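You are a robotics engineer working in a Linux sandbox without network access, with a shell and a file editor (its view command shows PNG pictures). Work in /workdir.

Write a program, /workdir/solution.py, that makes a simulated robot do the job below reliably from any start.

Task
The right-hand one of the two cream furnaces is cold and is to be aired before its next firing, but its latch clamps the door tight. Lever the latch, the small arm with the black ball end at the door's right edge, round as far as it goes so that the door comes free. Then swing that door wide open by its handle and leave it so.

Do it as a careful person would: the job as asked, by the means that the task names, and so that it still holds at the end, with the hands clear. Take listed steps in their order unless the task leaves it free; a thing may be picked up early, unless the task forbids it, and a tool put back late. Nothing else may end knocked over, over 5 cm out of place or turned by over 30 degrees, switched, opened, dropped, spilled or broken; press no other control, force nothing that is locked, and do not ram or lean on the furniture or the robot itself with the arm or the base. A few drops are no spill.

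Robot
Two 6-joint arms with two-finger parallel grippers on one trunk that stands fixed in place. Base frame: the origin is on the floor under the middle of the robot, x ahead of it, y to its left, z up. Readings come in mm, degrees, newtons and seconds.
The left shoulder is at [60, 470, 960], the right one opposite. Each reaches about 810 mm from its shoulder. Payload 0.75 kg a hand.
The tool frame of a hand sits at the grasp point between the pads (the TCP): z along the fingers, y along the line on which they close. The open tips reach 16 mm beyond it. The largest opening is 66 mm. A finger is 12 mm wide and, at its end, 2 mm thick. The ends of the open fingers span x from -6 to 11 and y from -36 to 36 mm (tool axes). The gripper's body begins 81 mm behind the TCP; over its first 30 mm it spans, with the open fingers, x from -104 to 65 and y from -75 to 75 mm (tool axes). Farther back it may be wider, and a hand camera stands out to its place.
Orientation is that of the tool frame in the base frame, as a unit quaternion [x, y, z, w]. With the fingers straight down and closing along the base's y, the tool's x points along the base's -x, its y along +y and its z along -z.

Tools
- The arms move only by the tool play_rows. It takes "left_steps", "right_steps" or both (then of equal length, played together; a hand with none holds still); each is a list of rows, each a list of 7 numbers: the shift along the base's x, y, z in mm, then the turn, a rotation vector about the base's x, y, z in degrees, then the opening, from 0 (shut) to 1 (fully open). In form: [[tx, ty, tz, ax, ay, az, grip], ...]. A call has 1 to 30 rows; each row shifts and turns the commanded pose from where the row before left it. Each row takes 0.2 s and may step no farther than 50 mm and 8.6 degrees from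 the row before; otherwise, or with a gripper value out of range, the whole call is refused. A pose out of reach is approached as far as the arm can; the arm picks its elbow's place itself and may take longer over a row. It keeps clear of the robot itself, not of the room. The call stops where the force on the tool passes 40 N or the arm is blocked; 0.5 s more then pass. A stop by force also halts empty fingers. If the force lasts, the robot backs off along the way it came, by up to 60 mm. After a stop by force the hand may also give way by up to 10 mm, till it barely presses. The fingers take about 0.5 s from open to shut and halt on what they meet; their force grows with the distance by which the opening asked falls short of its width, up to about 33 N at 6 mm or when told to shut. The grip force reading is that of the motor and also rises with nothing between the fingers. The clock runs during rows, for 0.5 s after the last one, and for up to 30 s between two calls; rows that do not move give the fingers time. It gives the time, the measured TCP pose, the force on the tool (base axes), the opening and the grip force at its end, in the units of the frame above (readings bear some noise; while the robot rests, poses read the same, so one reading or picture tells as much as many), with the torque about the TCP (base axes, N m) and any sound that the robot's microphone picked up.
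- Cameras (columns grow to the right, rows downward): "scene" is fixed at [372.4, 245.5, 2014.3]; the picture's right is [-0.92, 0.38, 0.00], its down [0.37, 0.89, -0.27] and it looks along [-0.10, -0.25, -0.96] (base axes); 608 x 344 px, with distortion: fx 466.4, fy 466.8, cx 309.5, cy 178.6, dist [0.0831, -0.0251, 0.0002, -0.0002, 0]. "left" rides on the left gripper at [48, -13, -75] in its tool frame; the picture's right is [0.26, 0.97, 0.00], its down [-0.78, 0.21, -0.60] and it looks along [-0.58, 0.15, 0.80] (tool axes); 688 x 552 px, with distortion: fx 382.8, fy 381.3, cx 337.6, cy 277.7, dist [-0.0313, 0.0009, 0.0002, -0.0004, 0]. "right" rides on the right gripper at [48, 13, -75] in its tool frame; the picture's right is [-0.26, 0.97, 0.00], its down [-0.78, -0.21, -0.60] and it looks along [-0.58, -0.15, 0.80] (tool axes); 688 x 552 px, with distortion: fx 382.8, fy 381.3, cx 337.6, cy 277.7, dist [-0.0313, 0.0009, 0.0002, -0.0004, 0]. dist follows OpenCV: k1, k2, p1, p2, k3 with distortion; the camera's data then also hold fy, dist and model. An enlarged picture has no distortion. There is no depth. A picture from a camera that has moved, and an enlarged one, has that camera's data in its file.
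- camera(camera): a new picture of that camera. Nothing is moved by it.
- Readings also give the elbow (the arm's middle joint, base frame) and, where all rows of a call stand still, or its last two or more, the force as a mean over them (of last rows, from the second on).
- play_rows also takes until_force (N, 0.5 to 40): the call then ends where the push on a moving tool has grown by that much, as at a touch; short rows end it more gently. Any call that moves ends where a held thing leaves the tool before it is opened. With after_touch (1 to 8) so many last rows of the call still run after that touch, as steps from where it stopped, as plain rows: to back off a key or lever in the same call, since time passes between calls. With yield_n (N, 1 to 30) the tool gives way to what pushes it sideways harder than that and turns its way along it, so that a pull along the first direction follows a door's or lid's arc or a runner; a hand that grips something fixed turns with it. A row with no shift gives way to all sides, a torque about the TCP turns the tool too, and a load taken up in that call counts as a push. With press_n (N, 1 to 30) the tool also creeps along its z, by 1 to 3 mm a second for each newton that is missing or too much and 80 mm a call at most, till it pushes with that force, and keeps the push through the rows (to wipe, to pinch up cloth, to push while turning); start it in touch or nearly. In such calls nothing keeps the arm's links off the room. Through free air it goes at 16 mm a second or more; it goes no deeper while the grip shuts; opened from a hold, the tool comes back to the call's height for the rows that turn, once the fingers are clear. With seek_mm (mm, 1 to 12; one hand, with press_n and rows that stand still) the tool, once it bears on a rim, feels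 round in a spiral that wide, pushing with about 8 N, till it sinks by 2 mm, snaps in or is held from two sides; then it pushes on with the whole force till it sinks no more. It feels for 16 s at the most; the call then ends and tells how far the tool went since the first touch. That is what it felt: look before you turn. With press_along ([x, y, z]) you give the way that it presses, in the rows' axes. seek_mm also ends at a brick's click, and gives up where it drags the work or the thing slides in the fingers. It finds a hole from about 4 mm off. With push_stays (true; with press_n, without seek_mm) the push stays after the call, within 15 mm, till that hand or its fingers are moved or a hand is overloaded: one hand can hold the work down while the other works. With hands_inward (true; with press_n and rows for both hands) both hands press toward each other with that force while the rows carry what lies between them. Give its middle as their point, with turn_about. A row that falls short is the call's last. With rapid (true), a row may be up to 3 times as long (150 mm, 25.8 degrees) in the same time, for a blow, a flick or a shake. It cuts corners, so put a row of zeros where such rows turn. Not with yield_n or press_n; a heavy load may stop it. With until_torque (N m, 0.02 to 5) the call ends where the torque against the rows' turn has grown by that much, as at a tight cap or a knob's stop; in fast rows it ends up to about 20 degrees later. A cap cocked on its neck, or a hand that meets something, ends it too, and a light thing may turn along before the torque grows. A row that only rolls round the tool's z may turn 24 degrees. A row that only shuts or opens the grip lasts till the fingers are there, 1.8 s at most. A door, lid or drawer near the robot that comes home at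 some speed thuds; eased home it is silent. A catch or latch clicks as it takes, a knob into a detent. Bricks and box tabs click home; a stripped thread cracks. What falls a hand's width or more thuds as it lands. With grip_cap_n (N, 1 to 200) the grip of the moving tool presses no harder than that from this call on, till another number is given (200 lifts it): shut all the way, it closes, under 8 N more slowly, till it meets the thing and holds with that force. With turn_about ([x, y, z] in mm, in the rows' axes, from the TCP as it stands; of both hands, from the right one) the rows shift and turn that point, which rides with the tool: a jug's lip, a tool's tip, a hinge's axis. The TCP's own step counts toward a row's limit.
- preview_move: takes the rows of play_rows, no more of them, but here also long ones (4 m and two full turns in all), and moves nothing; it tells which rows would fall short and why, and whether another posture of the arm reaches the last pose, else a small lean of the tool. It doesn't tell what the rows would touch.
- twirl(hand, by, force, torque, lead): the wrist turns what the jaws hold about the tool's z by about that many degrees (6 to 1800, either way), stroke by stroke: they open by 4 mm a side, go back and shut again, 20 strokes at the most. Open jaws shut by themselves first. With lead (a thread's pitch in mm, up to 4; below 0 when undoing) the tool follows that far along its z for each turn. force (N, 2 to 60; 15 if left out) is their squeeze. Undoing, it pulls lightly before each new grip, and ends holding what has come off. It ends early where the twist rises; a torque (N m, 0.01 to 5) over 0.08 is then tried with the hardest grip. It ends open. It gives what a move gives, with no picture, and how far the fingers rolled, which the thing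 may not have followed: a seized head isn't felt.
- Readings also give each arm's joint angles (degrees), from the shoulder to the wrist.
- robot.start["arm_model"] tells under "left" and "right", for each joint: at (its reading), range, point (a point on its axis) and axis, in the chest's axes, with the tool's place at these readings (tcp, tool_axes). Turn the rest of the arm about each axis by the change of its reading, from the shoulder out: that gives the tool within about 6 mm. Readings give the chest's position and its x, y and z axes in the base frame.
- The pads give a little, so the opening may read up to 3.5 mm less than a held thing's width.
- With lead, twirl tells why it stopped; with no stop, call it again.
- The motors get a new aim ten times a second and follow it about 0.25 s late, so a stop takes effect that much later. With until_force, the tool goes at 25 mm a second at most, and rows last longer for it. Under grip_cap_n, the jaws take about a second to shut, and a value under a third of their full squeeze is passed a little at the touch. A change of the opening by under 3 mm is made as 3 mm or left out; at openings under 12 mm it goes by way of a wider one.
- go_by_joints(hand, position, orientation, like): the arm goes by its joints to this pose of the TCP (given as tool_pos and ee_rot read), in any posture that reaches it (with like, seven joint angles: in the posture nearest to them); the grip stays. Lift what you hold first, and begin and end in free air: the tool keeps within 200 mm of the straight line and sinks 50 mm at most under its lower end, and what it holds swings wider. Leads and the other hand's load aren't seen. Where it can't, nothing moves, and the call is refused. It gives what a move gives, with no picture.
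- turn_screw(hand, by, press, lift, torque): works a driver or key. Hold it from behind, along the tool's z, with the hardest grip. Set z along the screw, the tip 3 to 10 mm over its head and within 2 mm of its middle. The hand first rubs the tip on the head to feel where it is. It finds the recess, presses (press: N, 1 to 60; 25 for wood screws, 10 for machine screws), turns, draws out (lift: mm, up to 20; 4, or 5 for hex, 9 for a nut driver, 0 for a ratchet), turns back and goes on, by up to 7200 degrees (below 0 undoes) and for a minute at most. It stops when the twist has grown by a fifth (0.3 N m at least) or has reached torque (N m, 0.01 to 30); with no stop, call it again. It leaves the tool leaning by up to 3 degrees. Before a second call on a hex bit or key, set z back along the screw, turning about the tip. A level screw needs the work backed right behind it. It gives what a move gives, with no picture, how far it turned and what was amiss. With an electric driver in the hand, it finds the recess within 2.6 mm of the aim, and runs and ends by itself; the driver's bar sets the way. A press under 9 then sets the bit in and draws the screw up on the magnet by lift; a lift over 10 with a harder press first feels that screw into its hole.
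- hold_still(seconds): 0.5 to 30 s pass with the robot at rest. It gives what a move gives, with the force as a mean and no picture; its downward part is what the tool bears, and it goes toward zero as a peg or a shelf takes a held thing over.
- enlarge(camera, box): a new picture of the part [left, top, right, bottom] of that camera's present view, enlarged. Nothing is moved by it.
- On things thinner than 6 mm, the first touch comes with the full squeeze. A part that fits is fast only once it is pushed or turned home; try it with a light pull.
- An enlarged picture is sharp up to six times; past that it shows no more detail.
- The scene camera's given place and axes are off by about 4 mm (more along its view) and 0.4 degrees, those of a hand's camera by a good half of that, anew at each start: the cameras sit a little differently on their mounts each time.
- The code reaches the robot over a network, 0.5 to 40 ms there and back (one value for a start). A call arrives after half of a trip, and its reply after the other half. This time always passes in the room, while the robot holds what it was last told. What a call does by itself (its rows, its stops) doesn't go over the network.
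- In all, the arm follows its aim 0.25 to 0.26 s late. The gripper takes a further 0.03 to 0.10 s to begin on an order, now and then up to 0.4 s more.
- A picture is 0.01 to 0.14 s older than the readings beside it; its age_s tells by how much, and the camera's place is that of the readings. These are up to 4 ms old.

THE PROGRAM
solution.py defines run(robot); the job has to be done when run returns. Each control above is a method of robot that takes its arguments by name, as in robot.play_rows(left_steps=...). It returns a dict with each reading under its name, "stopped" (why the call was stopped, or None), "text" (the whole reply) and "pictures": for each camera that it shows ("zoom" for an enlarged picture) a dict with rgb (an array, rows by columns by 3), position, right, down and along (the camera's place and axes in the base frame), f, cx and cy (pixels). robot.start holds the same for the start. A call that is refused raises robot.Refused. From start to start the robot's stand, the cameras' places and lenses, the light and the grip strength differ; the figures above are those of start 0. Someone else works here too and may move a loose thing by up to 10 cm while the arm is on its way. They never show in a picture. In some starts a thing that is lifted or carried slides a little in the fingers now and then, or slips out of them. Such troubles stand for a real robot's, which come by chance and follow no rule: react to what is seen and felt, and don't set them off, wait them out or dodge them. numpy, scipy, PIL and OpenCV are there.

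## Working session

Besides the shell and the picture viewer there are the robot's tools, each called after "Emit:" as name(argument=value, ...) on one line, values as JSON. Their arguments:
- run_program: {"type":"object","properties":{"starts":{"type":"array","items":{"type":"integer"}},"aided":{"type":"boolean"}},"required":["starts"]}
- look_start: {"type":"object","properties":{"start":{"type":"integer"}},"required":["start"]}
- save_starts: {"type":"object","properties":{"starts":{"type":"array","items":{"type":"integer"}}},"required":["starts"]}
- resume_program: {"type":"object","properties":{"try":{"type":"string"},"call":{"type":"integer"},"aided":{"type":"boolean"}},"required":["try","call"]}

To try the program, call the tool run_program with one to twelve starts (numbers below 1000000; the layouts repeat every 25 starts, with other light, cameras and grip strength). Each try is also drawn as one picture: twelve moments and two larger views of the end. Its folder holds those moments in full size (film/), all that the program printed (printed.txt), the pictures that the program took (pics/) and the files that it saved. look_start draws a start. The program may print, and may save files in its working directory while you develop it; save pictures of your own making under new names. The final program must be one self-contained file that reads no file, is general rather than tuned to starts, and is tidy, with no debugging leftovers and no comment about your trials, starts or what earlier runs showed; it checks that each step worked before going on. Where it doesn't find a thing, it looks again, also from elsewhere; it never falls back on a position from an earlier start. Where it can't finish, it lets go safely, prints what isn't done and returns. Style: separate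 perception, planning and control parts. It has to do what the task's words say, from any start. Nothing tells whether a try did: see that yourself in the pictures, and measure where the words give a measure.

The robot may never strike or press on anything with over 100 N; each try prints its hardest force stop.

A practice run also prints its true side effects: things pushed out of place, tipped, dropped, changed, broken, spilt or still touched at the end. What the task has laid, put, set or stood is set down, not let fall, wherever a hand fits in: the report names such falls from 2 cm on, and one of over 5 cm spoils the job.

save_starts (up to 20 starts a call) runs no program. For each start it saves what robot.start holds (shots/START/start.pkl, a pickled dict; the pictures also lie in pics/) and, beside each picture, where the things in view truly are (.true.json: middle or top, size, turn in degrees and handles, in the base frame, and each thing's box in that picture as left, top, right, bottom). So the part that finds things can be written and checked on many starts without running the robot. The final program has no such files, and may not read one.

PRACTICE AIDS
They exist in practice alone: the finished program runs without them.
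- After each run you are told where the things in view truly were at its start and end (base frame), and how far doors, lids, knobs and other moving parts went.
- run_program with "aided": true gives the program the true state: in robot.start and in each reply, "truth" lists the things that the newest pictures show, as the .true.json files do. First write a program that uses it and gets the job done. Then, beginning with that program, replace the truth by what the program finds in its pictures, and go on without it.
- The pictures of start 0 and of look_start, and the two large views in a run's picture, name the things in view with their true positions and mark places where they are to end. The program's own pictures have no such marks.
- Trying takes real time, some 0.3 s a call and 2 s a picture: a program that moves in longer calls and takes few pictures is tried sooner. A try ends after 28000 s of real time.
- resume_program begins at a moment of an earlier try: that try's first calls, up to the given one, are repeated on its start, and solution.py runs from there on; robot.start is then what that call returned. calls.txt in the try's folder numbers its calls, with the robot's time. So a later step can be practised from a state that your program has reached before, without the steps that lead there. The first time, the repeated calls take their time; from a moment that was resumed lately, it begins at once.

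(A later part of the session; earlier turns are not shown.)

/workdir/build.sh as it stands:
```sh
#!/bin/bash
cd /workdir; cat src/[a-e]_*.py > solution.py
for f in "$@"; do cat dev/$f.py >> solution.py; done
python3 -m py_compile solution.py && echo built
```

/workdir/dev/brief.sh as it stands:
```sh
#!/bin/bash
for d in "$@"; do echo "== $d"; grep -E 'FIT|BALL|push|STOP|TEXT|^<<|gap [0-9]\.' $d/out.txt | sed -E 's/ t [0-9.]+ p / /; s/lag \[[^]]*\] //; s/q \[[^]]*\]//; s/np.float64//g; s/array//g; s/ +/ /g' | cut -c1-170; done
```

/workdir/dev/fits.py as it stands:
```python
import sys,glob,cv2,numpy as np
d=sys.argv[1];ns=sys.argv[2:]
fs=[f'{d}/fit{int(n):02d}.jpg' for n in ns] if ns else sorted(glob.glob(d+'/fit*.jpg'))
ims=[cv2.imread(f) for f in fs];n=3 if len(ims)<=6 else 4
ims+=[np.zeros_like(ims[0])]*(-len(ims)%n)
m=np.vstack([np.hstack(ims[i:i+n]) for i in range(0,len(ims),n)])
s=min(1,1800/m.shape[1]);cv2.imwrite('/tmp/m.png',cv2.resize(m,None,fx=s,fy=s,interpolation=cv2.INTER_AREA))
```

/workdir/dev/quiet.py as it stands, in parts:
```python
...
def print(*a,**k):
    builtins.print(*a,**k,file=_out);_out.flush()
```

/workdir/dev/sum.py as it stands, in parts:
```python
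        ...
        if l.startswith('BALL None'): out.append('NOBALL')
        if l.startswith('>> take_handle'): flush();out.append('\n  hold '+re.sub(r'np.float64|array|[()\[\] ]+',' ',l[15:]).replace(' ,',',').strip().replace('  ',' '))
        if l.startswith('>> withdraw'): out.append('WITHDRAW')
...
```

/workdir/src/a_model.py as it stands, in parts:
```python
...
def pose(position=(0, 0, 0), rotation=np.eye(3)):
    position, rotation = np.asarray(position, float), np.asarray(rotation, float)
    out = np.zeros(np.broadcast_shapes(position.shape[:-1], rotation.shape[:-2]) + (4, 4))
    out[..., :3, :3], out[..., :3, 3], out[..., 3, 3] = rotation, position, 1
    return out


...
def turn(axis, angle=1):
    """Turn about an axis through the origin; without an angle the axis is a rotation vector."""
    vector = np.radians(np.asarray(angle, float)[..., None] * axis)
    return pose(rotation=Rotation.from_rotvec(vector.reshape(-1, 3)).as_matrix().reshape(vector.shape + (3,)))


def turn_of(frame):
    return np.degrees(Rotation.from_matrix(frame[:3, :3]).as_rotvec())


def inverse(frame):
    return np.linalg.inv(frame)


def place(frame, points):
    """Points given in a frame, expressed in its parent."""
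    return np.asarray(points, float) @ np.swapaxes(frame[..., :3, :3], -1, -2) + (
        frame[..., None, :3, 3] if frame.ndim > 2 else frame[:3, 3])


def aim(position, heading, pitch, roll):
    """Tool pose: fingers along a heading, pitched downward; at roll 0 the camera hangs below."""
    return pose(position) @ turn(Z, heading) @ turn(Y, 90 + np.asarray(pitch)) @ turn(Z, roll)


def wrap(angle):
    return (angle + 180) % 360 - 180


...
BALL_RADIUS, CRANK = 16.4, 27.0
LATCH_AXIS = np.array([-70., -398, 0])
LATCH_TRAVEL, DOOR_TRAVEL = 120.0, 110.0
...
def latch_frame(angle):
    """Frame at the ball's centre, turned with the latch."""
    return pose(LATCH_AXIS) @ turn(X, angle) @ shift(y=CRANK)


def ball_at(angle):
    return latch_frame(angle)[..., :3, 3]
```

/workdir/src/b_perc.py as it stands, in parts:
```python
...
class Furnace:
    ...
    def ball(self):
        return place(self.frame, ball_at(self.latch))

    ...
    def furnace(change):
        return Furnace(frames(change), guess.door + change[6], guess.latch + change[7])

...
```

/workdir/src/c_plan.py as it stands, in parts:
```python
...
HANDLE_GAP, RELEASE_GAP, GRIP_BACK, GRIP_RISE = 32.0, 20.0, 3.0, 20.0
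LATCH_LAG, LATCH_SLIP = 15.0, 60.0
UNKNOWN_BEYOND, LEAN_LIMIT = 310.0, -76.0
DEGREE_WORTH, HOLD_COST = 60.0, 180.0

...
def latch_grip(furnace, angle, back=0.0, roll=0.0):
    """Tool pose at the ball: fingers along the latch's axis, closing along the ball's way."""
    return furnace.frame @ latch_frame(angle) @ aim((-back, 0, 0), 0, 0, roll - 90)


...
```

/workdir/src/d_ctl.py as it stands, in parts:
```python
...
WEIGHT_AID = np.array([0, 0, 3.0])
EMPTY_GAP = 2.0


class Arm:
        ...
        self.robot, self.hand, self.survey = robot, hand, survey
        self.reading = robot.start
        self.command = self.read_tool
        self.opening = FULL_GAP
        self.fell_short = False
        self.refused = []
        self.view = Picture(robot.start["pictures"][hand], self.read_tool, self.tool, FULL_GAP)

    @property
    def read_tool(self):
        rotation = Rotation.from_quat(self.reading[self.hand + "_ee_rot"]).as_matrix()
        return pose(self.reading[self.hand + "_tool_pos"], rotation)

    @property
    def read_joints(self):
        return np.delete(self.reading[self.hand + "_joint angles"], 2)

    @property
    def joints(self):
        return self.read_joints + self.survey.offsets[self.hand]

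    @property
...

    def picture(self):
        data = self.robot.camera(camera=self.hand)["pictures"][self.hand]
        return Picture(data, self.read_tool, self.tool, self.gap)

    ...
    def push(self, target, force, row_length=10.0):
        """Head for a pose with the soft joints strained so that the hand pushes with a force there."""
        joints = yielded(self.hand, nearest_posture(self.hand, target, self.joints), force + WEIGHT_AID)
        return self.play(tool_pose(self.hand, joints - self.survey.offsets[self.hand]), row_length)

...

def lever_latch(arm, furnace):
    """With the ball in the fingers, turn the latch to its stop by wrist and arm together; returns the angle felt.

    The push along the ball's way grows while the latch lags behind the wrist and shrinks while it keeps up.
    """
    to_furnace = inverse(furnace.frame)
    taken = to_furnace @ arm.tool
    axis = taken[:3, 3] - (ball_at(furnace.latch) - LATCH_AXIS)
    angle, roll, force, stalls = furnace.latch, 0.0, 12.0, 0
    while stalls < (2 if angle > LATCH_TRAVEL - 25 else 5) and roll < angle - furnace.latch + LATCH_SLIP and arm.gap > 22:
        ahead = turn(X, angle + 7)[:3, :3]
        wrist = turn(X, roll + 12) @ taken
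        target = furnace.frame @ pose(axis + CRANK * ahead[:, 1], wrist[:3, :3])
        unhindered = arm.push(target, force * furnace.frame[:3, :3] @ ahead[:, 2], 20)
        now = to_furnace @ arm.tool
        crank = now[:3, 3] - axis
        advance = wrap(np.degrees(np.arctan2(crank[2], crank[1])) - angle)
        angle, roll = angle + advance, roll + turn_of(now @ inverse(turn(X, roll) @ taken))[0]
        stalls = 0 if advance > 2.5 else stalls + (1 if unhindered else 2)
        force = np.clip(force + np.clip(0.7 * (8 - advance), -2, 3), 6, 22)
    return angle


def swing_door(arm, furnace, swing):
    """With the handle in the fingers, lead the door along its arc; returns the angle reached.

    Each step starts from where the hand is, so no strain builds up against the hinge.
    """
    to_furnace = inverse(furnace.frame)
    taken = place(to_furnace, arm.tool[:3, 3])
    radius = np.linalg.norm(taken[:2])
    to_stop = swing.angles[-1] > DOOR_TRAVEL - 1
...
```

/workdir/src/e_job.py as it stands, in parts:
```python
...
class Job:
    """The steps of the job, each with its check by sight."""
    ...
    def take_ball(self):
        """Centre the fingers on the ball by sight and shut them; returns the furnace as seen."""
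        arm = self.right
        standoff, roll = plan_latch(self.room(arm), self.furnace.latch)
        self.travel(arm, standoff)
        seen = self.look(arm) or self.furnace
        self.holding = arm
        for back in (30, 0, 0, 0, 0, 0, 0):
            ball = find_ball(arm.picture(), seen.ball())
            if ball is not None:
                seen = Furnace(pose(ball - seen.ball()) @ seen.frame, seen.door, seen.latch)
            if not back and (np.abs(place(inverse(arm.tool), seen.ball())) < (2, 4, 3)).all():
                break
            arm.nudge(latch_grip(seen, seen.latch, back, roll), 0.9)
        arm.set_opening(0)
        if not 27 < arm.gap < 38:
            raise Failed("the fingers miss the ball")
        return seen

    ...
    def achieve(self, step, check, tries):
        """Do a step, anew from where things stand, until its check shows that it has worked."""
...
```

```bash
cd /workdir && awk '/take_ball/{f=1} /pull_door/{f=0} f' runs/027_start2/out.txt | sed -E 's/np.float64//g; s/array//g; s/ +/ /g; s/D 0.0//' | cut -c1-160 | head -60; cp runs/027_start19/fit13.jpg runs/027_start2/fit20.jpg; cp runs/027_start8/fit13.jpg runs/027_start2/fit21.jpg; python3 dev/fits.py runs/027_start2 5 8 14 16 20 21
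```

```text
>> take_ball
 r t 45.0 p [ 66.9 -143.6 978.9] lag [-1.4 4.3 3.8] F [3.0, -11.2, -1.3] gap 65.9 q [102. -15. 126. -28. 52. -27.] L -0.0  
 r t 46.6 p [ -4.4 4.7 1031.3] lag [-1.7 4. 8.2] F [1.3, -11.6, -0.2] gap 65.9 q [ 99. -4. 119. 8. 4. -70.] L -0.0  
 r t 48.3 p [ 129.8 58.9 1100. ] lag [0.9 0.9 8.8] F [1.8, -13.3, 0.8] gap 65.9 q [ 96. 7. 113. 51. -43. -121.] L -0.0  
 r t 49.9 p [ 255.2 -75.5 1060.9] lag [ 1. -0.1 4.1] F [1.0, -13.1, 1.4] gap 65.9 q [ 92. 17. 106. 89. -91. -167.] L -0.0  
FIT 4 match 0.94 door 0.0 latch -0.0 guess 0.0 -0.0 dhandle [ 0.9 -7.7 4.1] drot [-0.3 -1.5 -0.5] at [ 401.3 286.5 1068.9]
BALL [ 8.8 -5.9 69.2] moved [-0.5 0.8 -0. ]
 r t 52.1 p [ 288.4 -79.5 1062.5] lag [1.1 0.2 5.9] F [-1.3, 4.3, 2.4] gap 65.9 q [ 87. 17. 106. 86. -89. -166.] L -0.0  
BALL [ 0.2 -2.9 33. ] moved [-0.9 -0.1 0.1]
 r t 53.3 p [ 318. -81.6 1063.9] lag [1.1 1.7 7. ] F [-2.6, -11.2, 1.0] gap 65.9 q [ 83. 17. 106. 83. -85. -166.] L -0.0  
BALL [-1.3 -1.3 2.6] moved [-0.8 -0.6 -0.5]
 r t 54.9 p [ 318.4 -81.1 1065.2] lag [0.8 1.2 5.7] F [-2.3, -13.1, 0.6] gap 32.0 q [ 83. 17. 106. 82. -85. -166.] L 0.0  
 r push12.0 t 56.0 p [ 318.4 -83.8 1065. ] lag [-0. -1.5 29.1] F [-3.9, -4.6, -6.5] gap 31.0 q [ 83. 17. 106. 83. -86. -156.] L 1.0  
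 r push15.0 t 56.9 p [ 318.2 -85.4 1065.6] lag [ 0.1 -0.8 33.4] F [-4.5, -8.7, -9.8] gap 30.2 q [ 83. 17. 106. 83. -86. -146.] L 5.7  
 r push18.0 t 57.8 p [ 318.6 -86.2 1066. ] lag [ 0. -1.7 38.7] F [-7.3, -6.1, -13.9] gap 29.2 q [ 83. 17. 106. 83. -86. -136.] L 11.2  
 r push21.0 t 58.7 p [ 318.7 -87. 1066.4] lag [ 0.2 -2.6 43.7] F [-8.5, -8.6, -17.1] gap 28.4 q [ 83. 17. 106. 83. -87. -126.] L 17.4  
 r push22.0 t 59.6 p [ 318.6 -87.6 1066.1] lag [ 0.6 -3. 46.2] F [-8.5, -6.7, -19.9] gap 27.4 q [ 83. 17. 106. 83. -87. -116.] L 22.7  
>> release 66.0 70.0
HELD 5
BALL [-8.7 0.2 2.1] moved [2.3 7.1 4.8]
 r push0.0 t 61.9 p [ 318.3 -97. 1061.1] lag [-0.2 9. 10. ] F [-3.4, -2.5, 0.1] gap 0.0 q [ 83. 17. 106. 85. -88. -116.] L 23.0  STOP stopped in row 5 (right ha
 r t 63.6 p [ 318.1 -96.4 1060.5] lag [ 0.1 -0.6 0.6] F [-1.3, -6.3, -1.0] gap 65.9 q [ 83. 17. 106. 85. -88. -116.] L 23.0  
 r t 64.7 p [ 295.5 -93.3 1062.1] lag [-1.9 -1.7 -0.3] F [1.7, 8.4, 1.5] gap 65.9 q [ 86. 17. 106. 87. -91. -116.] L 23.0  
 r t 66.2 p [ 247.9 -91.5 1062.4] lag [-1.2 -0.1 -1.5] F [1.5, -8.0, 0.2] gap 65.9 q [ 93. 17. 106. 91. -97. -116.] L 23.0  
>> latch_is_round
 r t 67.5 p [ 224.3 -91.5 1050.8] lag [-0.6 -3.1 13.7] F [-2.0, 14.8, -5.4] gap 65.9 q [ 96. 15. 108. 95. -94. -153.] L 23.0  
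FIT 6 match 0.89 door -0.0 latch 20.7 guess 0.0 2.5 dhandle [-0.8 -1.9 1.2] drot [-0. -0.5 0.3] at [ 395.5 290.1 1065.9]
<< latch_is_round [ 398.4 291.1 1064.4] [ 0. 0. -0.8] -0.0017295494431082711 20.69057761666184 {'left': ([ 0.8, -0.3, -0.3, -0.8, 0.8, 4.2]), 'right': ([-1.2, -
>> free_latch
>> take_ball
 r t 69.1 p [ 251.9 -83.2 1068.5] lag [1.4 3.3 5.4] F [-1.3, -12.2, 0.9] gap 65.9 q [ 92. 16. 107. 89. -93. -148.] L 23.0  
FIT 7 match 0.89 door -0.0 latch 20.7 guess -0.0 20.7 dhandle [-0.5 -0.5 0. ] drot [ 0.1 -0.4 0.1] at [ 396.7 290.4 1065.6]
BALL [-2.9 -6. 70.8] moved [ 0.3 -0.3 0.4]
 r t 71.5 p [ 289.4 -81.7 1072.7] lag [1.1 2.4 5.9] F [-1.9, -10.5, 0.7] gap 65.9 q [ 87. 16. 106. 85. -89. -146.] L 23.0  
BALL [-0.8 -0.5 33. ] moved [-0.6 0.4 -0.4]
 r t 72.6 p [ 319.1 -82. 1074.1] lag [1. 2.2 5.1] F [-2.3, -8.9, 2.0] gap 65.9 q [ 83. 16. 106. 83. -85. -146.] L 23.0  
BALL [0.3 1. 2.7] moved [-0.6 -0.6 -0.3]
 r t 74.2 p [ 319.6 -81.3 1073.3] lag [0.6 1.4 5.9] F [-2.7, -13.9, 0.4] gap 32.8 q [ 83. 16. 106. 83. -85. -146.] L 23.1  
 r push12.0 t 75.3 p [ 319.8 -83.8 1072.1] lag [ 2.9 -7.5 27.9] F [-0.1, 10.7, -10.7] gap 31.7 q [ 82. 16. 106. 83. -85. -136.] L 23.9  
 r push15.0 t 76.3 p [ 319.9 -85.8 1073.7] lag [ 3.6 -7.6 30.8] F [-3.7, 6.9, -13.4] gap 31.3 q [ 82. 16. 106. 83. -86. -125.] L 31.0  
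 r push16.9 t 77.3 p [ 320.3 -87.1 1074.5] lag [ 4.7 -10.3 33.9] F [-3.6, 10.6, -16.0] gap 31.0 q [ 82. 16. 106. 83. -86. -115.] L 37.2  
 r push19.9 t 78.8 p [ 320.6 -88.5 1075. ] lag [ 6. -13.3 38. ] F [-4.7, 13.0, -17.7] gap 30.2 q [ 82. 16. 106. 83. -86. -105.] L 43.6  
 r push22.0 t 79.7 p [ 320.9 -90.7 1077.2] lag [ 7. -14.9 38.6] F [-5.3, 17.8, -17.4] gap 30.2 q [ 82. 16. 106. 83. -86. -95.] L 53.4  
 r push21.7 t 80.7 p [ 321.2 -93.4 1078.9] lag [ 8.2 -16.9 35.8] F [-5.5, 25.3, -15.3] gap 30.2 q [ 82. 15. 107. 83. -87. -85.] L 63.1  
 r push21.3 t 81.8 p [ 321.1 -96.2 1079.9] lag [ 9.5 -18.6 32.7] F [-5.8, 27.9, -13.7] gap 30.2 q [ 82. 15. 107. 83. -87. -75.] L 72.7  
 r push21.0 t 82.8 p [ 321.2 -99.1 1080.8] lag [ 10.4 -20.2 29. ] F [-4.8, 31.6, -12.7] gap 30.2 q [ 82. 14. 108. 83. -87. -65.] L 82.4  
 r push20.4 t 83.7 p [ 321.2 -101.7 1080.8] lag [ 10.6 -21.4 25.2] F [-4.8, 27.7, -9.8] gap 30.2 q [ 82. 14. 109. 83. -86. -56.] L 91.4  
 r push20.5 t 84.6 p [ 321.2 -104.6 1080.6] lag [ 11.2 -22.6 22. ] F [-1.1, 34.3, -8.4] gap 30.2 q [ 82. 13. 110. 82. -86. -46.] L 100.7  
 r push19.7 t 85.5 p [ 321.5 -107.7 1080. ] lag [ 10.5 -22.5 17.3] F [0.9, 37.5, -5.6] gap 30.2 q [ 82. 13. 110. 82. -86. -36.] L 110.0  
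 r push17.8 t 86.4 p [ 321.5 -110.4 1079. ] lag [ 9.2 -21.9 12.4] F [3.4, 37.8, -1.7] gap 30.2 q [ 82. 12. 112. 82. -85. -26.] L 119.7  
 r push16.4 t 87.5 p [ 321.9 -107.9 1077.7] lag [ 7.6 -26. 8.2] F [5.2, -2.6, -2.4] gap 29.2 q [ 82. 12. 112. 81. -84. -21.] L 120.0  STOP stopped in row 2 (rig
>> release 66.0 70.0
HELD 8
BALL [-6.3 -0. -1. ] moved [-1.1 -4. 4.9]
 r push0.0 t 88.2 p [ 321.9 -107.9 1077.5] lag [-0.3 -0.3 5. ] F [5.4, -7.2, -6.1] gap 28.8 q [ 82. 12. 112. 81. -84. -22.] L 120.0  
 r t 89.8 p [ 321.7 -109.7 1079.4] lag [0. 1.5 3.1] F [0.6, -1.9, -2.7] gap 65.9 q [ 82. 12. 112. 81. -85. -22.] L 120.0  
 r t 90.9 p [ 297.9 -105.1 1078.4] lag [-0.8 -0.7 1.8] F [2.0, 10.0, -1.2] gap 65.9 q [ 85. 12. 112. 83. -88. -22.] L 120.0  
 r t 92.4 p [ 250.8 -105. 1072.9] lag [ 0.3 -2.4 5.4] F [1.2, 14.3, -4.2] gap 65.9 q [ 93. 12. 113. 87. -94. -22.] L 120.0  
>> latch_is_round
 r t 93.9 p [ 239.1 -101.5 1064.5] lag [-1.6 1.5 3.9] F [3.3, -11.7, 1.3] gap 65.9 q [ 94. 12. 111. 91. -94. -87.] L 120.0  
```

View /tmp/m.png

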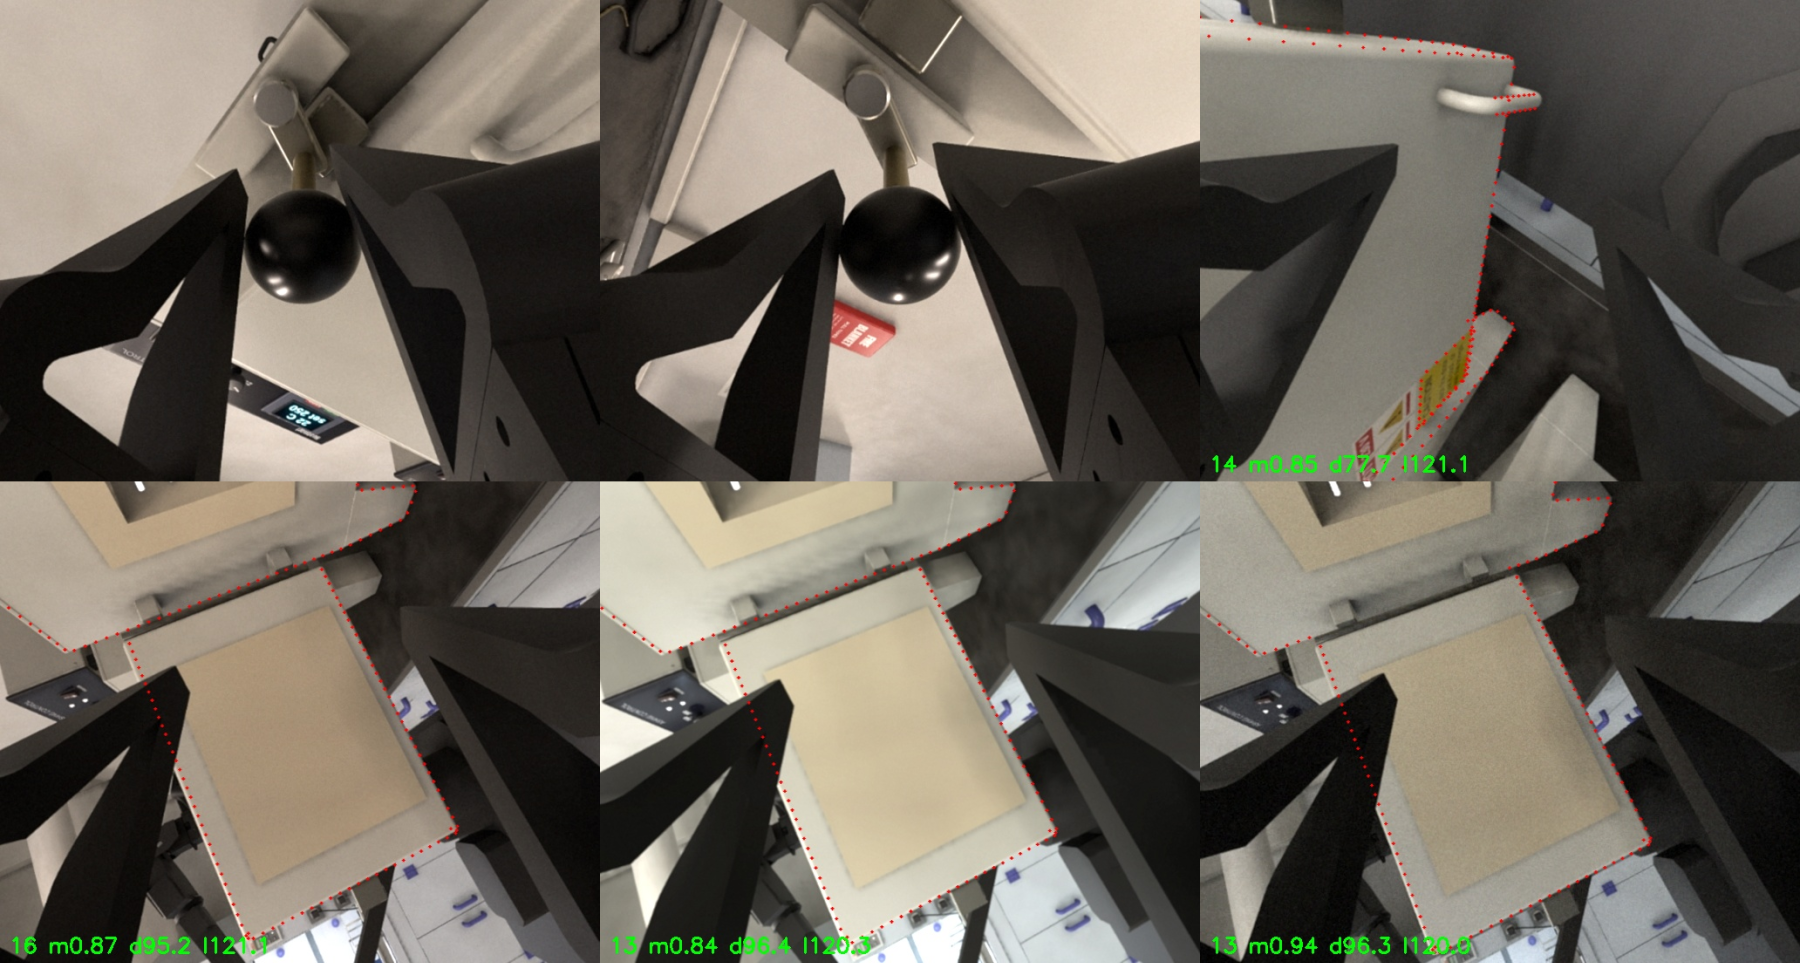

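```bash
cd /workdir && python3 - <<'EOF'
p='src/d_ctl.py';s=open(p).read()
old=s[s.index('def lever_latch('):s.index('def swing_door(')]
new='''def lever_latch(arm, furnace):
    """With the ball in the fingers, turn the latch to its stop by wrist and arm together; returns the angle felt.

    While the latch lags, the push along the ball's way grows and the wrist waits, lest the ball roll off the pads.
    """
    to_furnace = inverse(furnace.frame)
    taken = to_furnace @ arm.tool
    axis = taken[:3, 3] - (ball_at(furnace.latch) - LATCH_AXIS)
    angle, roll, advance, force, stalls = furnace.latch, 0.0, 0.0, 14.0, 0
    while stalls < (2 if angle > LATCH_TRAVEL - 25 else 6) and roll < angle - furnace.latch + LATCH_SLIP and arm.gap > 26:
        ahead = turn(X, angle + 7)[:3, :3]
        wrist = turn(X, roll + np.clip(advance + 5, 6, 12)) @ taken
        target = furnace.frame @ pose(axis + CRANK * ahead[:, 1], wrist[:3, :3])
        unhindered = arm.push(target, force * furnace.frame[:3, :3] @ ahead[:, 2], 20)
        now = to_furnace @ arm.tool
        crank = now[:3, 3] - axis
        advance = wrap(np.degrees(np.arctan2(crank[2], crank[1])) - angle)
        angle, roll = angle + advance, roll + turn_of(now @ inverse(turn(X, roll) @ taken))[0]
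        stalls = 0 if advance > 2 else stalls + (1 if unhindered else 2)
        spare = FORCE_LIMIT - arm.force if unhindered else -3
        force = np.clip(force + np.clip(min(0.7 * (7 - advance), spare / 2), -3, 4), 6, 30)
    return angle


'''
s=s.replace(old,new)
s=s.replace("EMPTY_GAP = 2.0\n","EMPTY_GAP, FORCE_LIMIT = 2.0, 36.0\n")
s=s.replace('''    def picture(self):
''','''    @property
    def force(self):
        return np.linalg.norm(self.reading[self.hand + "_contact_force"])

    def picture(self):
''')
open(p,'w').write(s)
p='src/c_plan.py';s=open(p).read()
s=s.replace("return furnace.frame @ latch_frame(angle) @ aim((-back, 0, 0), 0, 0, roll - 90)","return furnace.frame @ latch_frame(angle) @ aim((-back, 0, 0), 0, 0, roll - 90) @ pose(-PAD_MIDDLE)")
s=s.replace("LATCH_LAG, LATCH_SLIP = 15.0, 60.0\n","LATCH_LAG, LATCH_SLIP = 15.0, 60.0\nPAD_MIDDLE = np.array([2.5, 0, 0])\n")
open(p,'w').write(s)
p='src/e_job.py';s=open(p).read()
s=s.replace("(np.abs(place(inverse(arm.tool), seen.ball())) < (2, 4, 3)).all()","(np.abs(place(inverse(arm.tool), seen.ball()) - PAD_MIDDLE) < (2, 4, 3)).all()")
open(p,'w').write(s)
EOF
cat > dev/latchonly.py <<'EOF'


def run(robot):
    job = Job(robot)
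    print(job.achieve(job.find_furnace, job.furnace_is_there, 2), job.achieve(job.free_latch, job.latch_is_round, 7))
EOF
./build.sh hooks latchonly
```

```text
built
```

Emit:
run_program(starts=[2,19,4,11,15,6], aided=true)

```text
start 2: the program ran to its end; ended at 77 s after 71 calls; force stops 0; side effects: furnace2 door was not taken as far as it goes; picture: runs/028_start2/film.png
truly, at the start (base frame, mm): right furnace latch middle [352.0, -81.0, 1066.0], turned to -0.0 degrees (shut 0.0, open 120.0); right furnace door middle [396.0, 108.0, 1073.0], turned to 0.0 degrees (shut 0.0, open 110.0); left furnace latch middle [352.0, 453.0, 1066.0], turned to -0.0 degrees (shut 0.0, open 120.0); left furnace door middle [396.0, 642.0, 1073.0], turned to 0.0 degrees (shut 0.0, open 110.0)
truly, at the end (base frame, mm): right furnace latch middle [352.0, -114.0, 1085.0], turned to 120.0 degrees (shut 0.0, open 120.0); right furnace door middle [396.0, 108.0, 1073.0], turned to 0.0 degrees (shut 0.0, open 110.0); left furnace latch middle [352.0, 453.0, 1066.0], turned to -0.0 degrees (shut 0.0, open 120.0); left furnace door middle [396.0, 642.0, 1073.0], turned to 0.0 degrees (shut 0.0, open 110.0); right furnace controller power switch middle [483.0, -35.0, 1367.0], turned to 24.0 degrees (shut 0.0, open 24.0); left furnace controller heat dial middle [474.0, 599.0, 1366.0], turned to 0.0 degrees (shut 0.0, open 120.0); left furnace controller power switch middle [483.0, 499.0, 1367.0], turned to 24.0 degrees (shut 0.0, open 24.0); left furnace controller stop key middle [481.0, 709.0, 1342.0], slid to -0.0 (shut 0.0, open 3.0); left furnace controller start key middle [481.0, 742.0, 1342.0], slid to -0.0 (shut 0.0, open 3.0)
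truly, parts that move: right furnace latch turns from 0 (shut) to 120 (open) degrees: -0 at the start, -0 to 120 on the way, 120 at the end; right furnace door turns from 0 (shut) to 110 (open) degrees: 0 at the start, 0 to 0 on the way, 0 at the end; left furnace latch turns from 0 (shut) to 120 (open) degrees: -0 at the start, -0 to -0 on the way, -0 at the end; left furnace door turns from 0 (shut) to 110 (open) degrees: 0 at the start, 0 to 0 on the way, 0 at the end; right furnace controller start key slides from 0 (shut) to 3 (open) mm: -0 at the start, -0 to -0 on the way, -0 at the end; right furnace controller stop key slides from 0 (shut) to 3 (open) mm: -0 at the start, -0 to -0 on the way, -0 at the end; right furnace controller heat dial turns from 0 (shut) to 120 (open) degrees: 0 at the start, 0 to 0 on the way, 0 at the end; left furnace controller stop key slides from 0 (shut) to 3 (open) mm: -0 at the start, -0 to -0 on the way, -0 at the end
True True

start 19: the program ran to its end; ended at 84 s after 76 calls; force stops 1, the hardest at 40 N; side effects: furnace2 door was not taken as far as it goes; picture: runs/028_start19/film.png
truly, at the start (base frame, mm): right furnace latch middle [352.0, -81.0, 1066.0], turned to -0.0 degrees (shut 0.0, open 120.0); right furnace door middle [396.0, 108.0, 1073.0], turned to 0.0 degrees (shut 0.0, open 110.0); right furnace controller stop key middle [481.0, 175.0, 1342.0], slid to -0.0 (shut 0.0, open 3.0); right furnace controller start key middle [481.0, 208.0, 1342.0], slid to -0.0 (shut 0.0, open 3.0); right furnace controller heat dial middle [474.0, 65.0, 1366.0], turned to 0.0 degrees (shut 0.0, open 120.0); right furnace controller power switch middle [483.0, -35.0, 1367.0], turned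 to 24.0 degrees (shut 0.0, open 24.0); left furnace latch middle [352.0, 453.0, 1066.0], turned to -0.0 degrees (shut 0.0, open 120.0); right furnace controller middle [644.0, 100.0, 1360.0], turned -90.0 degrees
truly, at the end (base frame, mm): right furnace latch middle [352.0, -114.0, 1085.0], turned to 120.0 degrees (shut 0.0, open 120.0); right furnace door middle [396.0, 108.0, 1073.0], turned to 0.0 degrees (shut 0.0, open 110.0); left furnace latch middle [352.0, 453.0, 1066.0], turned to -0.0 degrees (shut 0.0, open 120.0); left furnace door middle [396.0, 642.0, 1073.0], turned to 0.0 degrees (shut 0.0, open 110.0); right furnace controller power switch middle [483.0, -35.0, 1367.0], turned to 24.0 degrees (shut 0.0, open 24.0); left furnace controller heat dial middle [474.0, 599.0, 1366.0], turned to 0.0 degrees (shut 0.0, open 120.0); right furnace controller heat dial middle [474.0, 65.0, 1366.0], turned to 0.0 degrees (shut 0.0, open 120.0); left furnace controller power switch middle [483.0, 499.0, 1367.0], turned to 24.0 degrees (shut 0.0, open 24.0); left furnace controller stop key middle [481.0, 709.0, 1342.0], slid to -0.0 (shut 0.0, open 3.0); left furnace controller start key middle [481.0, 742.0, 1342.0], slid to -0.0 (shut 0.0, open 3.0)
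truly, parts that move: right furnace latch turns from 0 (shut) to 120 (open) degrees: -0 at the start, -0 to 120 on the way, 120 at the end; right furnace door turns from 0 (shut) to 110 (open) degrees: 0 at the start, 0 to 0 on the way, 0 at the end; right furnace controller stop key slides from 0 (shut) to 3 (open) mm: -0 at the start, -0 to -0 on the way, -0 at the end; right furnace controller start key slides from 0 (shut) to 3 (open) mm: -0 at the start, -0 to -0 on the way, -0 at the end; right furnace controller heat dial turns from 0 (shut) to 120 (open) degrees: 0 at the start, 0 to 0 on the way, 0 at the end; right furnace controller power switch turns from 0 (shut) to 24 (open) degrees: 24 at the start, 24 to 24 on the way, 24 at the end; left furnace latch turns from 0 (shut) to 120 (open) degrees: -0 at the start, -0 to -0 on the way, -0 at the end; left furnace door turns from 0 (shut) to 110 (open) degrees: 0 at the start, 0 to 0 on the way, 0 at the end
True True

start 4: the program ran to its end; ended at 93 s after 83 calls; force stops 5, the hardest at 40 N; side effects: furnace2 door was not taken as far as it goes; picture: runs/028_start4/film.png
truly, at the start (base frame, mm): right furnace latch middle [502.0, -131.0, 1066.0], turned to -0.0 degrees (shut 0.0, open 120.0); right furnace door middle [546.0, 58.0, 1073.0], turned to 0.0 degrees (shut 0.0, open 110.0); left furnace latch middle [502.0, 403.0, 1066.0], turned to -0.0 degrees (shut 0.0, open 120.0); left furnace door middle [546.0, 592.0, 1073.0], turned to 0.0 degrees (shut 0.0, open 110.0)
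truly, at the end (base frame, mm): right furnace latch middle [502.0, -164.0, 1085.0], turned to 120.0 degrees (shut 0.0, open 120.0); right furnace door middle [546.0, 58.0, 1073.0], turned to 0.0 degrees (shut 0.0, open 110.0); right furnace controller power switch middle [633.0, -85.0, 1367.0], turned to 24.0 degrees (shut 0.0, open 24.0); left furnace latch middle [502.0, 403.0, 1066.0], turned to -0.0 degrees (shut 0.0, open 120.0); left furnace door middle [546.0, 592.0, 1073.0], turned to 0.0 degrees (shut 0.0, open 110.0)
truly, parts that move: right furnace latch turns from 0 (shut) to 120 (open) degrees: -0 at the start, -0 to 120 on the way, 120 at the end; right furnace door turns from 0 (shut) to 110 (open) degrees: 0 at the start, 0 to 0 on the way, 0 at the end; left furnace latch turns from 0 (shut) to 120 (open) degrees: -0 at the start, -0 to -0 on the way, -0 at the end; left furnace door turns from 0 (shut) to 110 (open) degrees: 0 at the start, 0 to 0 on the way, 0 at the end; left furnace controller heat dial turns from 0 (shut) to 120 (open) degrees: 0 at the start, 0 to 0 on the way, 0 at the end; left furnace controller power switch turns from 0 (shut) to 24 (open) degrees: 24 at the start, 24 to 24 on the way, 24 at the end; right furnace controller power switch turns from 0 (shut) to 24 (open) degrees: 24 at the start, 24 to 24 on the way, 24 at the end; left furnace controller stop key slides from 0 (shut) to 3 (open) mm: -0 at the start, -0 to -0 on the way, -0 at the end
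True True

start 11: the program ran to its end; ended at 79 s after 70 calls; force stops 0; side effects: furnace2 door was not taken as far as it goes; picture: runs/028_start11/film.png
truly, at the start (base frame, mm): right furnace latch middle [552.0, -181.0, 1066.0], turned to -0.0 degrees (shut 0.0, open 120.0); right furnace door middle [596.0, 8.0, 1073.0], turned to 0.0 degrees (shut 0.0, open 110.0); left furnace latch middle [552.0, 353.0, 1066.0], turned to -0.0 degrees (shut 0.0, open 120.0); left furnace door middle [596.0, 542.0, 1073.0], turned to 0.0 degrees (shut 0.0, open 110.0); right furnace controller power switch middle [683.0, -135.0, 1367.0], turned to 24.0 degrees (shut 0.0, open 24.0)
truly, at the end (base frame, mm): right furnace latch middle [552.0, -214.0, 1085.0], turned to 120.0 degrees (shut 0.0, open 120.0); right furnace door middle [596.0, 8.0, 1073.0], turned to 0.0 degrees (shut 0.0, open 110.0); right furnace controller power switch middle [683.0, -135.0, 1367.0], turned to 24.0 degrees (shut 0.0, open 24.0); right furnace controller heat dial middle [674.0, -35.0, 1366.0], turned to 0.0 degrees (shut 0.0, open 120.0)
truly, parts that move: right furnace latch turns from 0 (shut) to 120 (open) degrees: -0 at the start, -0 to 120 on the way, 120 at the end; right furnace door turns from 0 (shut) to 110 (open) degrees: 0 at the start, 0 to 0 on the way, 0 at the end; left furnace latch turns from 0 (shut) to 120 (open) degrees: -0 at the start, -0 to -0 on the way, -0 at the end; left furnace door turns from 0 (shut) to 110 (open) degrees: 0 at the start, 0 to 0 on the way, 0 at the end; right furnace controller power switch turns from 0 (shut) to 24 (open) degrees: 24 at the start, 24 to 24 on the way, 24 at the end; left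 furnace controller stop key slides from 0 (shut) to 3 (open) mm: -0 at the start, -0 to -0 on the way, -0 at the end; left furnace controller heat dial turns from 0 (shut) to 120 (open) degrees: 0 at the start, 0 to 0 on the way, 0 at the end; left furnace controller start key slides from 0 (shut) to 3 (open) mm: -0 at the start, -0 to -0 on the way, -0 at the end
True True

start 15: the program ran to its end; ended at 78 s after 69 calls; force stops 0; side effects: furnace2 door was not taken as far as it goes; picture: runs/028_start15/film.png
truly, at the start (base frame, mm): right furnace latch middle [352.0, -81.0, 1066.0], turned to -0.0 degrees (shut 0.0, open 120.0); right furnace door middle [396.0, 108.0, 1073.0], turned to 0.0 degrees (shut 0.0, open 110.0); left furnace latch middle [352.0, 453.0, 1066.0], turned to -0.0 degrees (shut 0.0, open 120.0); left furnace door middle [396.0, 642.0, 1073.0], turned to 0.0 degrees (shut 0.0, open 110.0); left furnace controller power switch middle [483.0, 499.0, 1367.0], turned to 24.0 degrees (shut 0.0, open 24.0); left furnace controller heat dial middle [474.0, 599.0, 1366.0], turned to 0.0 degrees (shut 0.0, open 120.0); left furnace controller stop key middle [481.0, 709.0, 1342.0], slid to -0.0 (shut 0.0, open 3.0); right furnace controller start key middle [481.0, 208.0, 1342.0], slid to -0.0 (shut 0.0, open 3.0); left furnace controller start key middle [481.0, 742.0, 1342.0], slid to -0.0 (shut 0.0, open 3.0); right furnace controller stop key middle [481.0, 175.0, 1342.0], slid to -0.0 (shut 0.0, open 3.0); left furnace controller middle [644.0, 634.0, 1360.0], turned -90.0 degrees
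truly, at the end (base frame, mm): right furnace latch middle [352.0, -114.0, 1085.0], turned to 120.0 degrees (shut 0.0, open 120.0); right furnace door middle [396.0, 108.0, 1073.0], turned to 0.0 degrees (shut 0.0, open 110.0); left furnace latch middle [352.0, 453.0, 1066.0], turned to -0.0 degrees (shut 0.0, open 120.0); left furnace door middle [396.0, 642.0, 1073.0], turned to 0.0 degrees (shut 0.0, open 110.0); right furnace controller power switch middle [483.0, -35.0, 1367.0], turned to 24.0 degrees (shut 0.0, open 24.0); left furnace controller heat dial middle [474.0, 599.0, 1366.0], turned to 0.0 degrees (shut 0.0, open 120.0); left furnace controller power switch middle [483.0, 499.0, 1367.0], turned to 24.0 degrees (shut 0.0, open 24.0); left furnace controller stop key middle [481.0, 709.0, 1342.0], slid to -0.0 (shut 0.0, open 3.0)
truly, parts that move: right furnace latch turns from 0 (shut) to 120 (open) degrees: -0 at the start, -0 to 120 on the way, 120 at the end; right furnace door turns from 0 (shut) to 110 (open) degrees: 0 at the start, 0 to 0 on the way, 0 at the end; left furnace latch turns from 0 (shut) to 120 (open) degrees: -0 at the start, -0 to -0 on the way, -0 at the end; left furnace door turns from 0 (shut) to 110 (open) degrees: 0 at the start, 0 to 0 on the way, 0 at the end; left furnace controller power switch turns from 0 (shut) to 24 (open) degrees: 24 at the start, 24 to 24 on the way, 24 at the end; left furnace controller heat dial turns from 0 (shut) to 120 (open) degrees: 0 at the start, 0 to 0 on the way, 0 at the end; left furnace controller stop key slides from 0 (shut) to 3 (open) mm: -0 at the start, -0 to -0 on the way, -0 at the end; right furnace controller start key slides from 0 (shut) to 3 (open) mm: -0 at the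 start, -0 to -0 on the way, -0 at the end
True True

start 6: the program ran to its end; ended at 80 s after 70 calls; force stops 0; side effects: furnace2 door was not taken as far as it goes; picture: runs/028_start6/film.png
truly, at the start (base frame, mm): right furnace latch middle [552.0, -131.0, 1066.0], turned to -0.0 degrees (shut 0.0, open 120.0); right furnace door middle [596.0, 58.0, 1073.0], turned to 0.0 degrees (shut 0.0, open 110.0); left furnace latch middle [552.0, 403.0, 1066.0], turned to -0.0 degrees (shut 0.0, open 120.0); left furnace door middle [596.0, 592.0, 1073.0], turned to 0.0 degrees (shut 0.0, open 110.0)
truly, at the end (base frame, mm): right furnace latch middle [552.0, -164.0, 1085.0], turned to 120.0 degrees (shut 0.0, open 120.0); right furnace door middle [596.0, 58.0, 1073.0], turned to 0.0 degrees (shut 0.0, open 110.0); right furnace controller power switch middle [683.0, -85.0, 1367.0], turned to 24.0 degrees (shut 0.0, open 24.0); right furnace controller heat dial middle [674.0, 15.0, 1366.0], turned to 0.0 degrees (shut 0.0, open 120.0)
truly, parts that move: right furnace latch turns from 0 (shut) to 120 (open) degrees: -0 at the start, -0 to 120 on the way, 120 at the end; right furnace door turns from 0 (shut) to 110 (open) degrees: 0 at the start, 0 to 0 on the way, 0 at the end; left furnace latch turns from 0 (shut) to 120 (open) degrees: -0 at the start, -0 to -0 on the way, -0 at the end; left furnace door turns from 0 (shut) to 110 (open) degrees: 0 at the start, 0 to 0 on the way, 0 at the end; left furnace controller heat dial turns from 0 (shut) to 120 (open) degrees: 0 at the start, 0 to 0 on the way, 0 at the end; left furnace controller power switch turns from 0 (shut) to 24 (open) degrees: 24 at the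 start, 24 to 24 on the way, 24 at the end; right furnace controller start key slides from 0 (shut) to 3 (open) mm: -0 at the start, -0 to -0 on the way, -0 at the end; right furnace controller stop key slides from 0 (shut) to 3 (open) mm: -0 at the start, -0 to -0 on the way, -0 at the end
True True
```

```bash
cd /workdir && python3 dev/sum.py runs/028_*; for s in 4 19; do awk '/take_ball/{f=1} /latch_is_round/{f=0} f' runs/028_start$s/out.txt | grep -E 'push|BALL' | sed -E 's/np.float64//g; s/array//g; s/ +/ /g; s/D 0.0//; s/ t [0-9.]+ p / /; s/q \[.* ([-0-9.]+)\] L/\1 L/; s/stopped in row.*/!/' | cut -c1-130; done; for s in 2 11 15 6; do grep -A1 HELD runs/028_start$s/out.txt | tail -1; done
```

```text
028_start11 #1 m.92 e2 #2 m.97 e22 #3 m.88 e13 #4 m.94 e36 #5 m.89 e17 #6 m.92 e9 gap33.2 [18 pushes max 18 -> L120.0 D0.0] #8 m.91 e3 l120.1(g117.1)
028_start15 #1 m.92 e1 #2 m.86 e24 #3 m.87 e25 #4 m.91 e12 gap30.4 [18 pushes max 16 -> L120.0 D0.0] #6 m.92 e1 l120.0(g122.1)
028_start19 #1 m.92 e4 #2 m.89 e21 #3 m.86 e9 #4 m.92 e12 gap33.2 STOP40 [19 pushes max 21 -> L120.0 D0.0] #6 m.91 e2 l119.5(g116.4)
028_start2 #1 m.94 e9 #2 m.91 e31 #3 m.86 e15 #4 m.92 e10 gap31.7 [18 pushes max 20 -> L120.0 D0.0] #6 m.90 e2 l120.1(g110.3)
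028_start4 #1 m.83 e5 #2 m.93 e21 #3 m.96 e14 #4 m.94 e44 #5 m.91 e18 #6 m.91 e11 gap33.3 STOP40 STOP40 STOP40 STOP40 STOP40 [26 pushes max 26 -> L120.0 D0.0] #8 m.89 e1 l120.4(g120.0)
028_start6 #1 m.90 e7 #2 m.95 e15 #3 m.97 e37 #4 m.93 e27 #5 m.88 e2 #6 m.93 e11 gap30.8 [19 pushes max 16 -> L120.0 D0.0] #8 m.91 e2 l120.6(g123.8)
BALL [15.3 -5.8 74.3] moved [0.4 0.4 0.3]
BALL [ 1.1 -2. 33.5] moved [-1.6 -0.3 0.1]
BALL [ 2.3 -0.2 3.7] moved [-0.7 -0.1 -0.2]
BALL [ 3.4 0.1 -0.3] moved [ 0.1 0.2 -0.1]
 r push14.0 [ 469.6 -131.7 1066.5] lag [-0. -5.6 40.3] F [0.2, -0.5, -14.1] gap 33.3 -149. L 0.2  
 r push17.4 [ 469.7 -132.7 1067.4] lag [ 0.3 -7.6 47.8] F [-2.9, 0.2, -18.6] gap 33.3 -144. L 2.2  
 r push20.9 [ 469.8 -132.8 1069.4] lag [ 0.7 -11.1 54.1] F [-4.5, 1.6, -21.3] gap 33.3 -139. L 6.2  
 r push22.6 [ 469.9 -133.4 1072.8] lag [ 2.2 -15.4 55.8] F [-7.1, 2.0, -23.8] gap 33.3 -132. L 13.6  
 r push22.0 [ 470.1 -135.2 1077.1] lag [ 4.7 -19.4 51.6] F [-6.6, 4.4, -22.2] gap 33.3 -122. L 23.0  
 r push19.5 [ 471.1 -136.9 1078.6] lag [ 6.1 -23. 45.8] F [-0.9, 17.4, -20.0] gap 33.0 -113. L 27.5  
 r push20.9 [ 472.4 -138.6 1078.1] lag [ 6.6 -27.2 48.5] F [5.9, 27.2, -19.0] gap 32.1 -105. L 28.4  
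 r push22.1 [ 473.1 -139.2 1077.9] lag [ 6.7 -29. 50.5] F [3.3, 19.6, -21.0] gap 31.5 -101. L 29.2  
 r push25.6 [ 473.3 -139.8 1078. ] lag [ 7.7 -33.9 56.5] F [4.9, 26.9, -24.4] gap 31.2 -97. L 30.7  
 r push25.3 [ 473.7 -140.4 1078.2] lag [ 7.6 -33.8 55.4] F [4.1, 26.1, -22.8] gap 30.9 -94. L 32.3  
 r push25.8 [ 474.1 -141.3 1079. ] lag [ 7.8 -34.9 55.2] F [3.5, 28.7, -21.9] gap 30.9 -90. L 35.5  
 r push25.7 [ 474.2 -142.3 1080.8] lag [ 8.6 -36.4 52.1] F [4.4, 32.6, -20.5] gap 30.9 -84. L 41.0  
 r push24.3 [ 474.3 -143.7 1082.7] lag [ 9.4 -37. 46.1] F [1.9, -0.2, 0.4] gap 30.9 -79. L 47.4  STOP !
 r push22.8 [ 474.2 -146.1 1084. ] lag [ 10. -36.4 40.1] F [2.6, 27.3, -19.7] gap 30.6 -72. L 53.4  
 r push22.7 [ 474.4 -147.7 1085.7] lag [ 11.1 -39.5 34.6] F [0.1, -1.1, -0.4] gap 30.6 -68. L 59.8  STOP !
 r push21.2 [ 474.3 -150.3 1086.6] lag [ 11. -37.6 29.1] F [7.8, 35.5, -14.1] gap 30.6 -60. L 65.8  
 r push19.7 [ 474.4 -151.2 1087.6] lag [ 10.5 -37.8 22.8] F [1.1, -0.9, -1.0] gap 30.6 -57. L 70.3  STOP !
 r push18.2 [ 474.3 -153.1 1088. ] lag [ 9.7 -34.6 19.8] F [3.9, -1.0, -1.2] gap 30.6 -51. L 75.3  STOP !
 r push16.7 [ 474.5 -156. 1088.5] lag [ 8.5 -31.1 15.8] F [3.1, 1.5, -1.3] gap 30.6 -44. L 82.6  STOP !
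 r push15.2 [ 474.3 -159.8 1088.6] lag [ 7.7 -27.7 11. ] F [14.5, 34.7, -5.5] gap 30.6 -33. L 90.7  
 r push13.6 [ 474.2 -163.8 1088.5] lag [ 6.3 -24.1 5.8] F [17.5, 34.9, -0.9] gap 30.6 -23. L 101.1  
 r push11.6 [ 474.3 -167.3 1087.4] lag [ 4.1 -20.1 2. ] F [16.0, 29.1, -1.2] gap 30.6 -13. L 111.1  
 r push10.3 [ 474. -170.6 1086.2] lag [ 2.8 -16.8 -0.9] F [20.8, 30.2, 2.6] gap 30.6 -3. L 120.0  
 r push9.4 [ 473. -170.6 1087.2] lag [ 2.6 -17. -5.8] F [22.5, 32.1, 5.6] gap 31.2 7. L 120.0  
 r push7.6 [ 472.9 -170.5 1087.6] lag [ 1.6 -14.4 -3.4] F [21.4, 29.6, 5.0] gap 31.2 10. L 120.0  
BALL [-2. 2.6 -5.9] moved [-5.9 -0.3 3.3]
 r push0.0 [ 472.9 -170.3 1087.7] lag [-0.3 -0.7 6.3] F [6.6, -2.2, -6.1] gap 30.9 10. L 120.0  
BALL [13.2 -4.2 75.4] moved [1. 0.3 0.3]
BALL [ 2.8 -5.3 34.3] moved [-1.3 -0.3 -0.2]
BALL [2.3 2.1 3.1] moved [-0.6 -0.5 -0.2]
BALL [ 2.6 1.8 -0. ] moved [-0.3 -0.1 0.1]
 r push14.0 [ 320.5 -76.7 1064. ] lag [ 0.6 -4.1 31.8] F [0.9, -2.8, -13.6] gap 33.5 -156. L 0.9  
 r push17.8 [ 320.4 -77.1 1065.5] lag [ 1.3 -5.7 37.6] F [-2.3, 1.2, -16.6] gap 33.2 -152. L 3.7  
 r push20.4 [ 320.6 -77.5 1068.5] lag [ 2. -8. 40.3] F [-1.5, -2.0, -20.3] gap 33.2 -146. L 10.1  
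 r push20.8 [ 320.3 -78.6 1072. ] lag [ 4. -10.5 39.4] F [-1.9, 5.9, -19.1] gap 33.2 -136. L 18.1  
 r push20.0 [ 320.6 -80.6 1076.2] lag [ 5.5 -12.4 35.6] F [-2.3, 11.0, -16.9] gap 33.2 -127. L 27.8  
 r push17.7 [ 320.8 -82.2 1079.2] lag [ 6.6 -14.6 30.5] F [-2.3, 25.2, -12.2] gap 33.2 -118. L 35.3  
 r push17.4 [ 321.2 -85.4 1081.2] lag [ 7.3 -15.2 28.3] F [-2.1, 27.1, -10.5] gap 33.0 -108. L 42.6  
 r push16.7 [ 321.6 -87.7 1082.4] lag [ 7.6 -16.5 25.7] F [-2.3, 28.2, -7.1] gap 33.0 -98. L 48.3  
 r push17.5 [ 322.4 -89.6 1083.3] lag [ 7.9 -18.7 24.9] F [-0.8, 28.7, -8.6] gap 32.8 -89. L 53.2  
 r push19.0 [ 322.1 -92.2 1084.8] lag [ 9.4 -20.4 23.6] F [-1.0, 29.5, -8.1] gap 32.5 -82. L 60.6  
 r push18.9 [ 322.3 -96.4 1086.6] lag [ 9.8 -19.9 19.5] F [-0.8, 32.2, -5.7] gap 32.5 -72. L 70.6  
 r push16.2 [ 322.4 -100.2 1087.5] lag [ 8.6 -18.2 13.3] F [-0.5, 31.9, -1.5] gap 32.5 -61. L 80.0  
 r push14.7 [ 322.9 -104. 1087.6] lag [ 7.2 -16.8 9. ] F [-0.4, 28.7, 0.9] gap 32.5 -51. L 89.1  
 r push13.2 [ 322.9 -107.7 1087.2] lag [ 6.2 -15.1 5.5] F [0.1, 28.0, 4.0] gap 32.5 -40. L 98.9  
 r push11.9 [ 322.8 -111.2 1086.2] lag [ 5.1 -13.5 2.8] F [1.5, 26.2, 4.5] gap 32.2 -30. L 107.6  
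 r push10.9 [ 323.2 -114.6 1084.9] lag [ 3.6 -11.8 0.5] F [3.9, 25.6, 7.5] gap 32.2 -19. L 117.0  
 r push9.8 [ 322.7 -114.5 1083. ] lag [ 3. -13.3 -1.1] F [10.3, 30.4, 8.3] gap 31.8 -9. L 120.0  
 r push11.2 [ 323.4 -112.9 1083. ] lag [ 2.9 -16.6 -3.3] F [2.6, -1.0, -0.3] gap 31.2 -4. L 120.0  STOP !
BALL [-4.4 1.1 -3.3] moved [-3.3 -2.7 3.6]
 r push0.0 [ 323.4 -112.9 1083.1] lag [-0.1 -0.3 4.7] F [2.1, 5.6, -4.6] gap 31.2 -4. L 120.0  
BALL [-2.8  0.2 -3.8] moved [-3.8 -1.4  2.3]
BALL [-2.4  1.6 -5.6] moved [-5.6 -0.6  2.8]
BALL [-3.7  0.4 -0.2] moved [-0.2 -2.1  3.1]
BALL [-3.8 -0.3 -3.6] moved [-3.7 -3.2  1.9]
```

```bash
cd /workdir && ./build.sh hooks
```

```text
built
```

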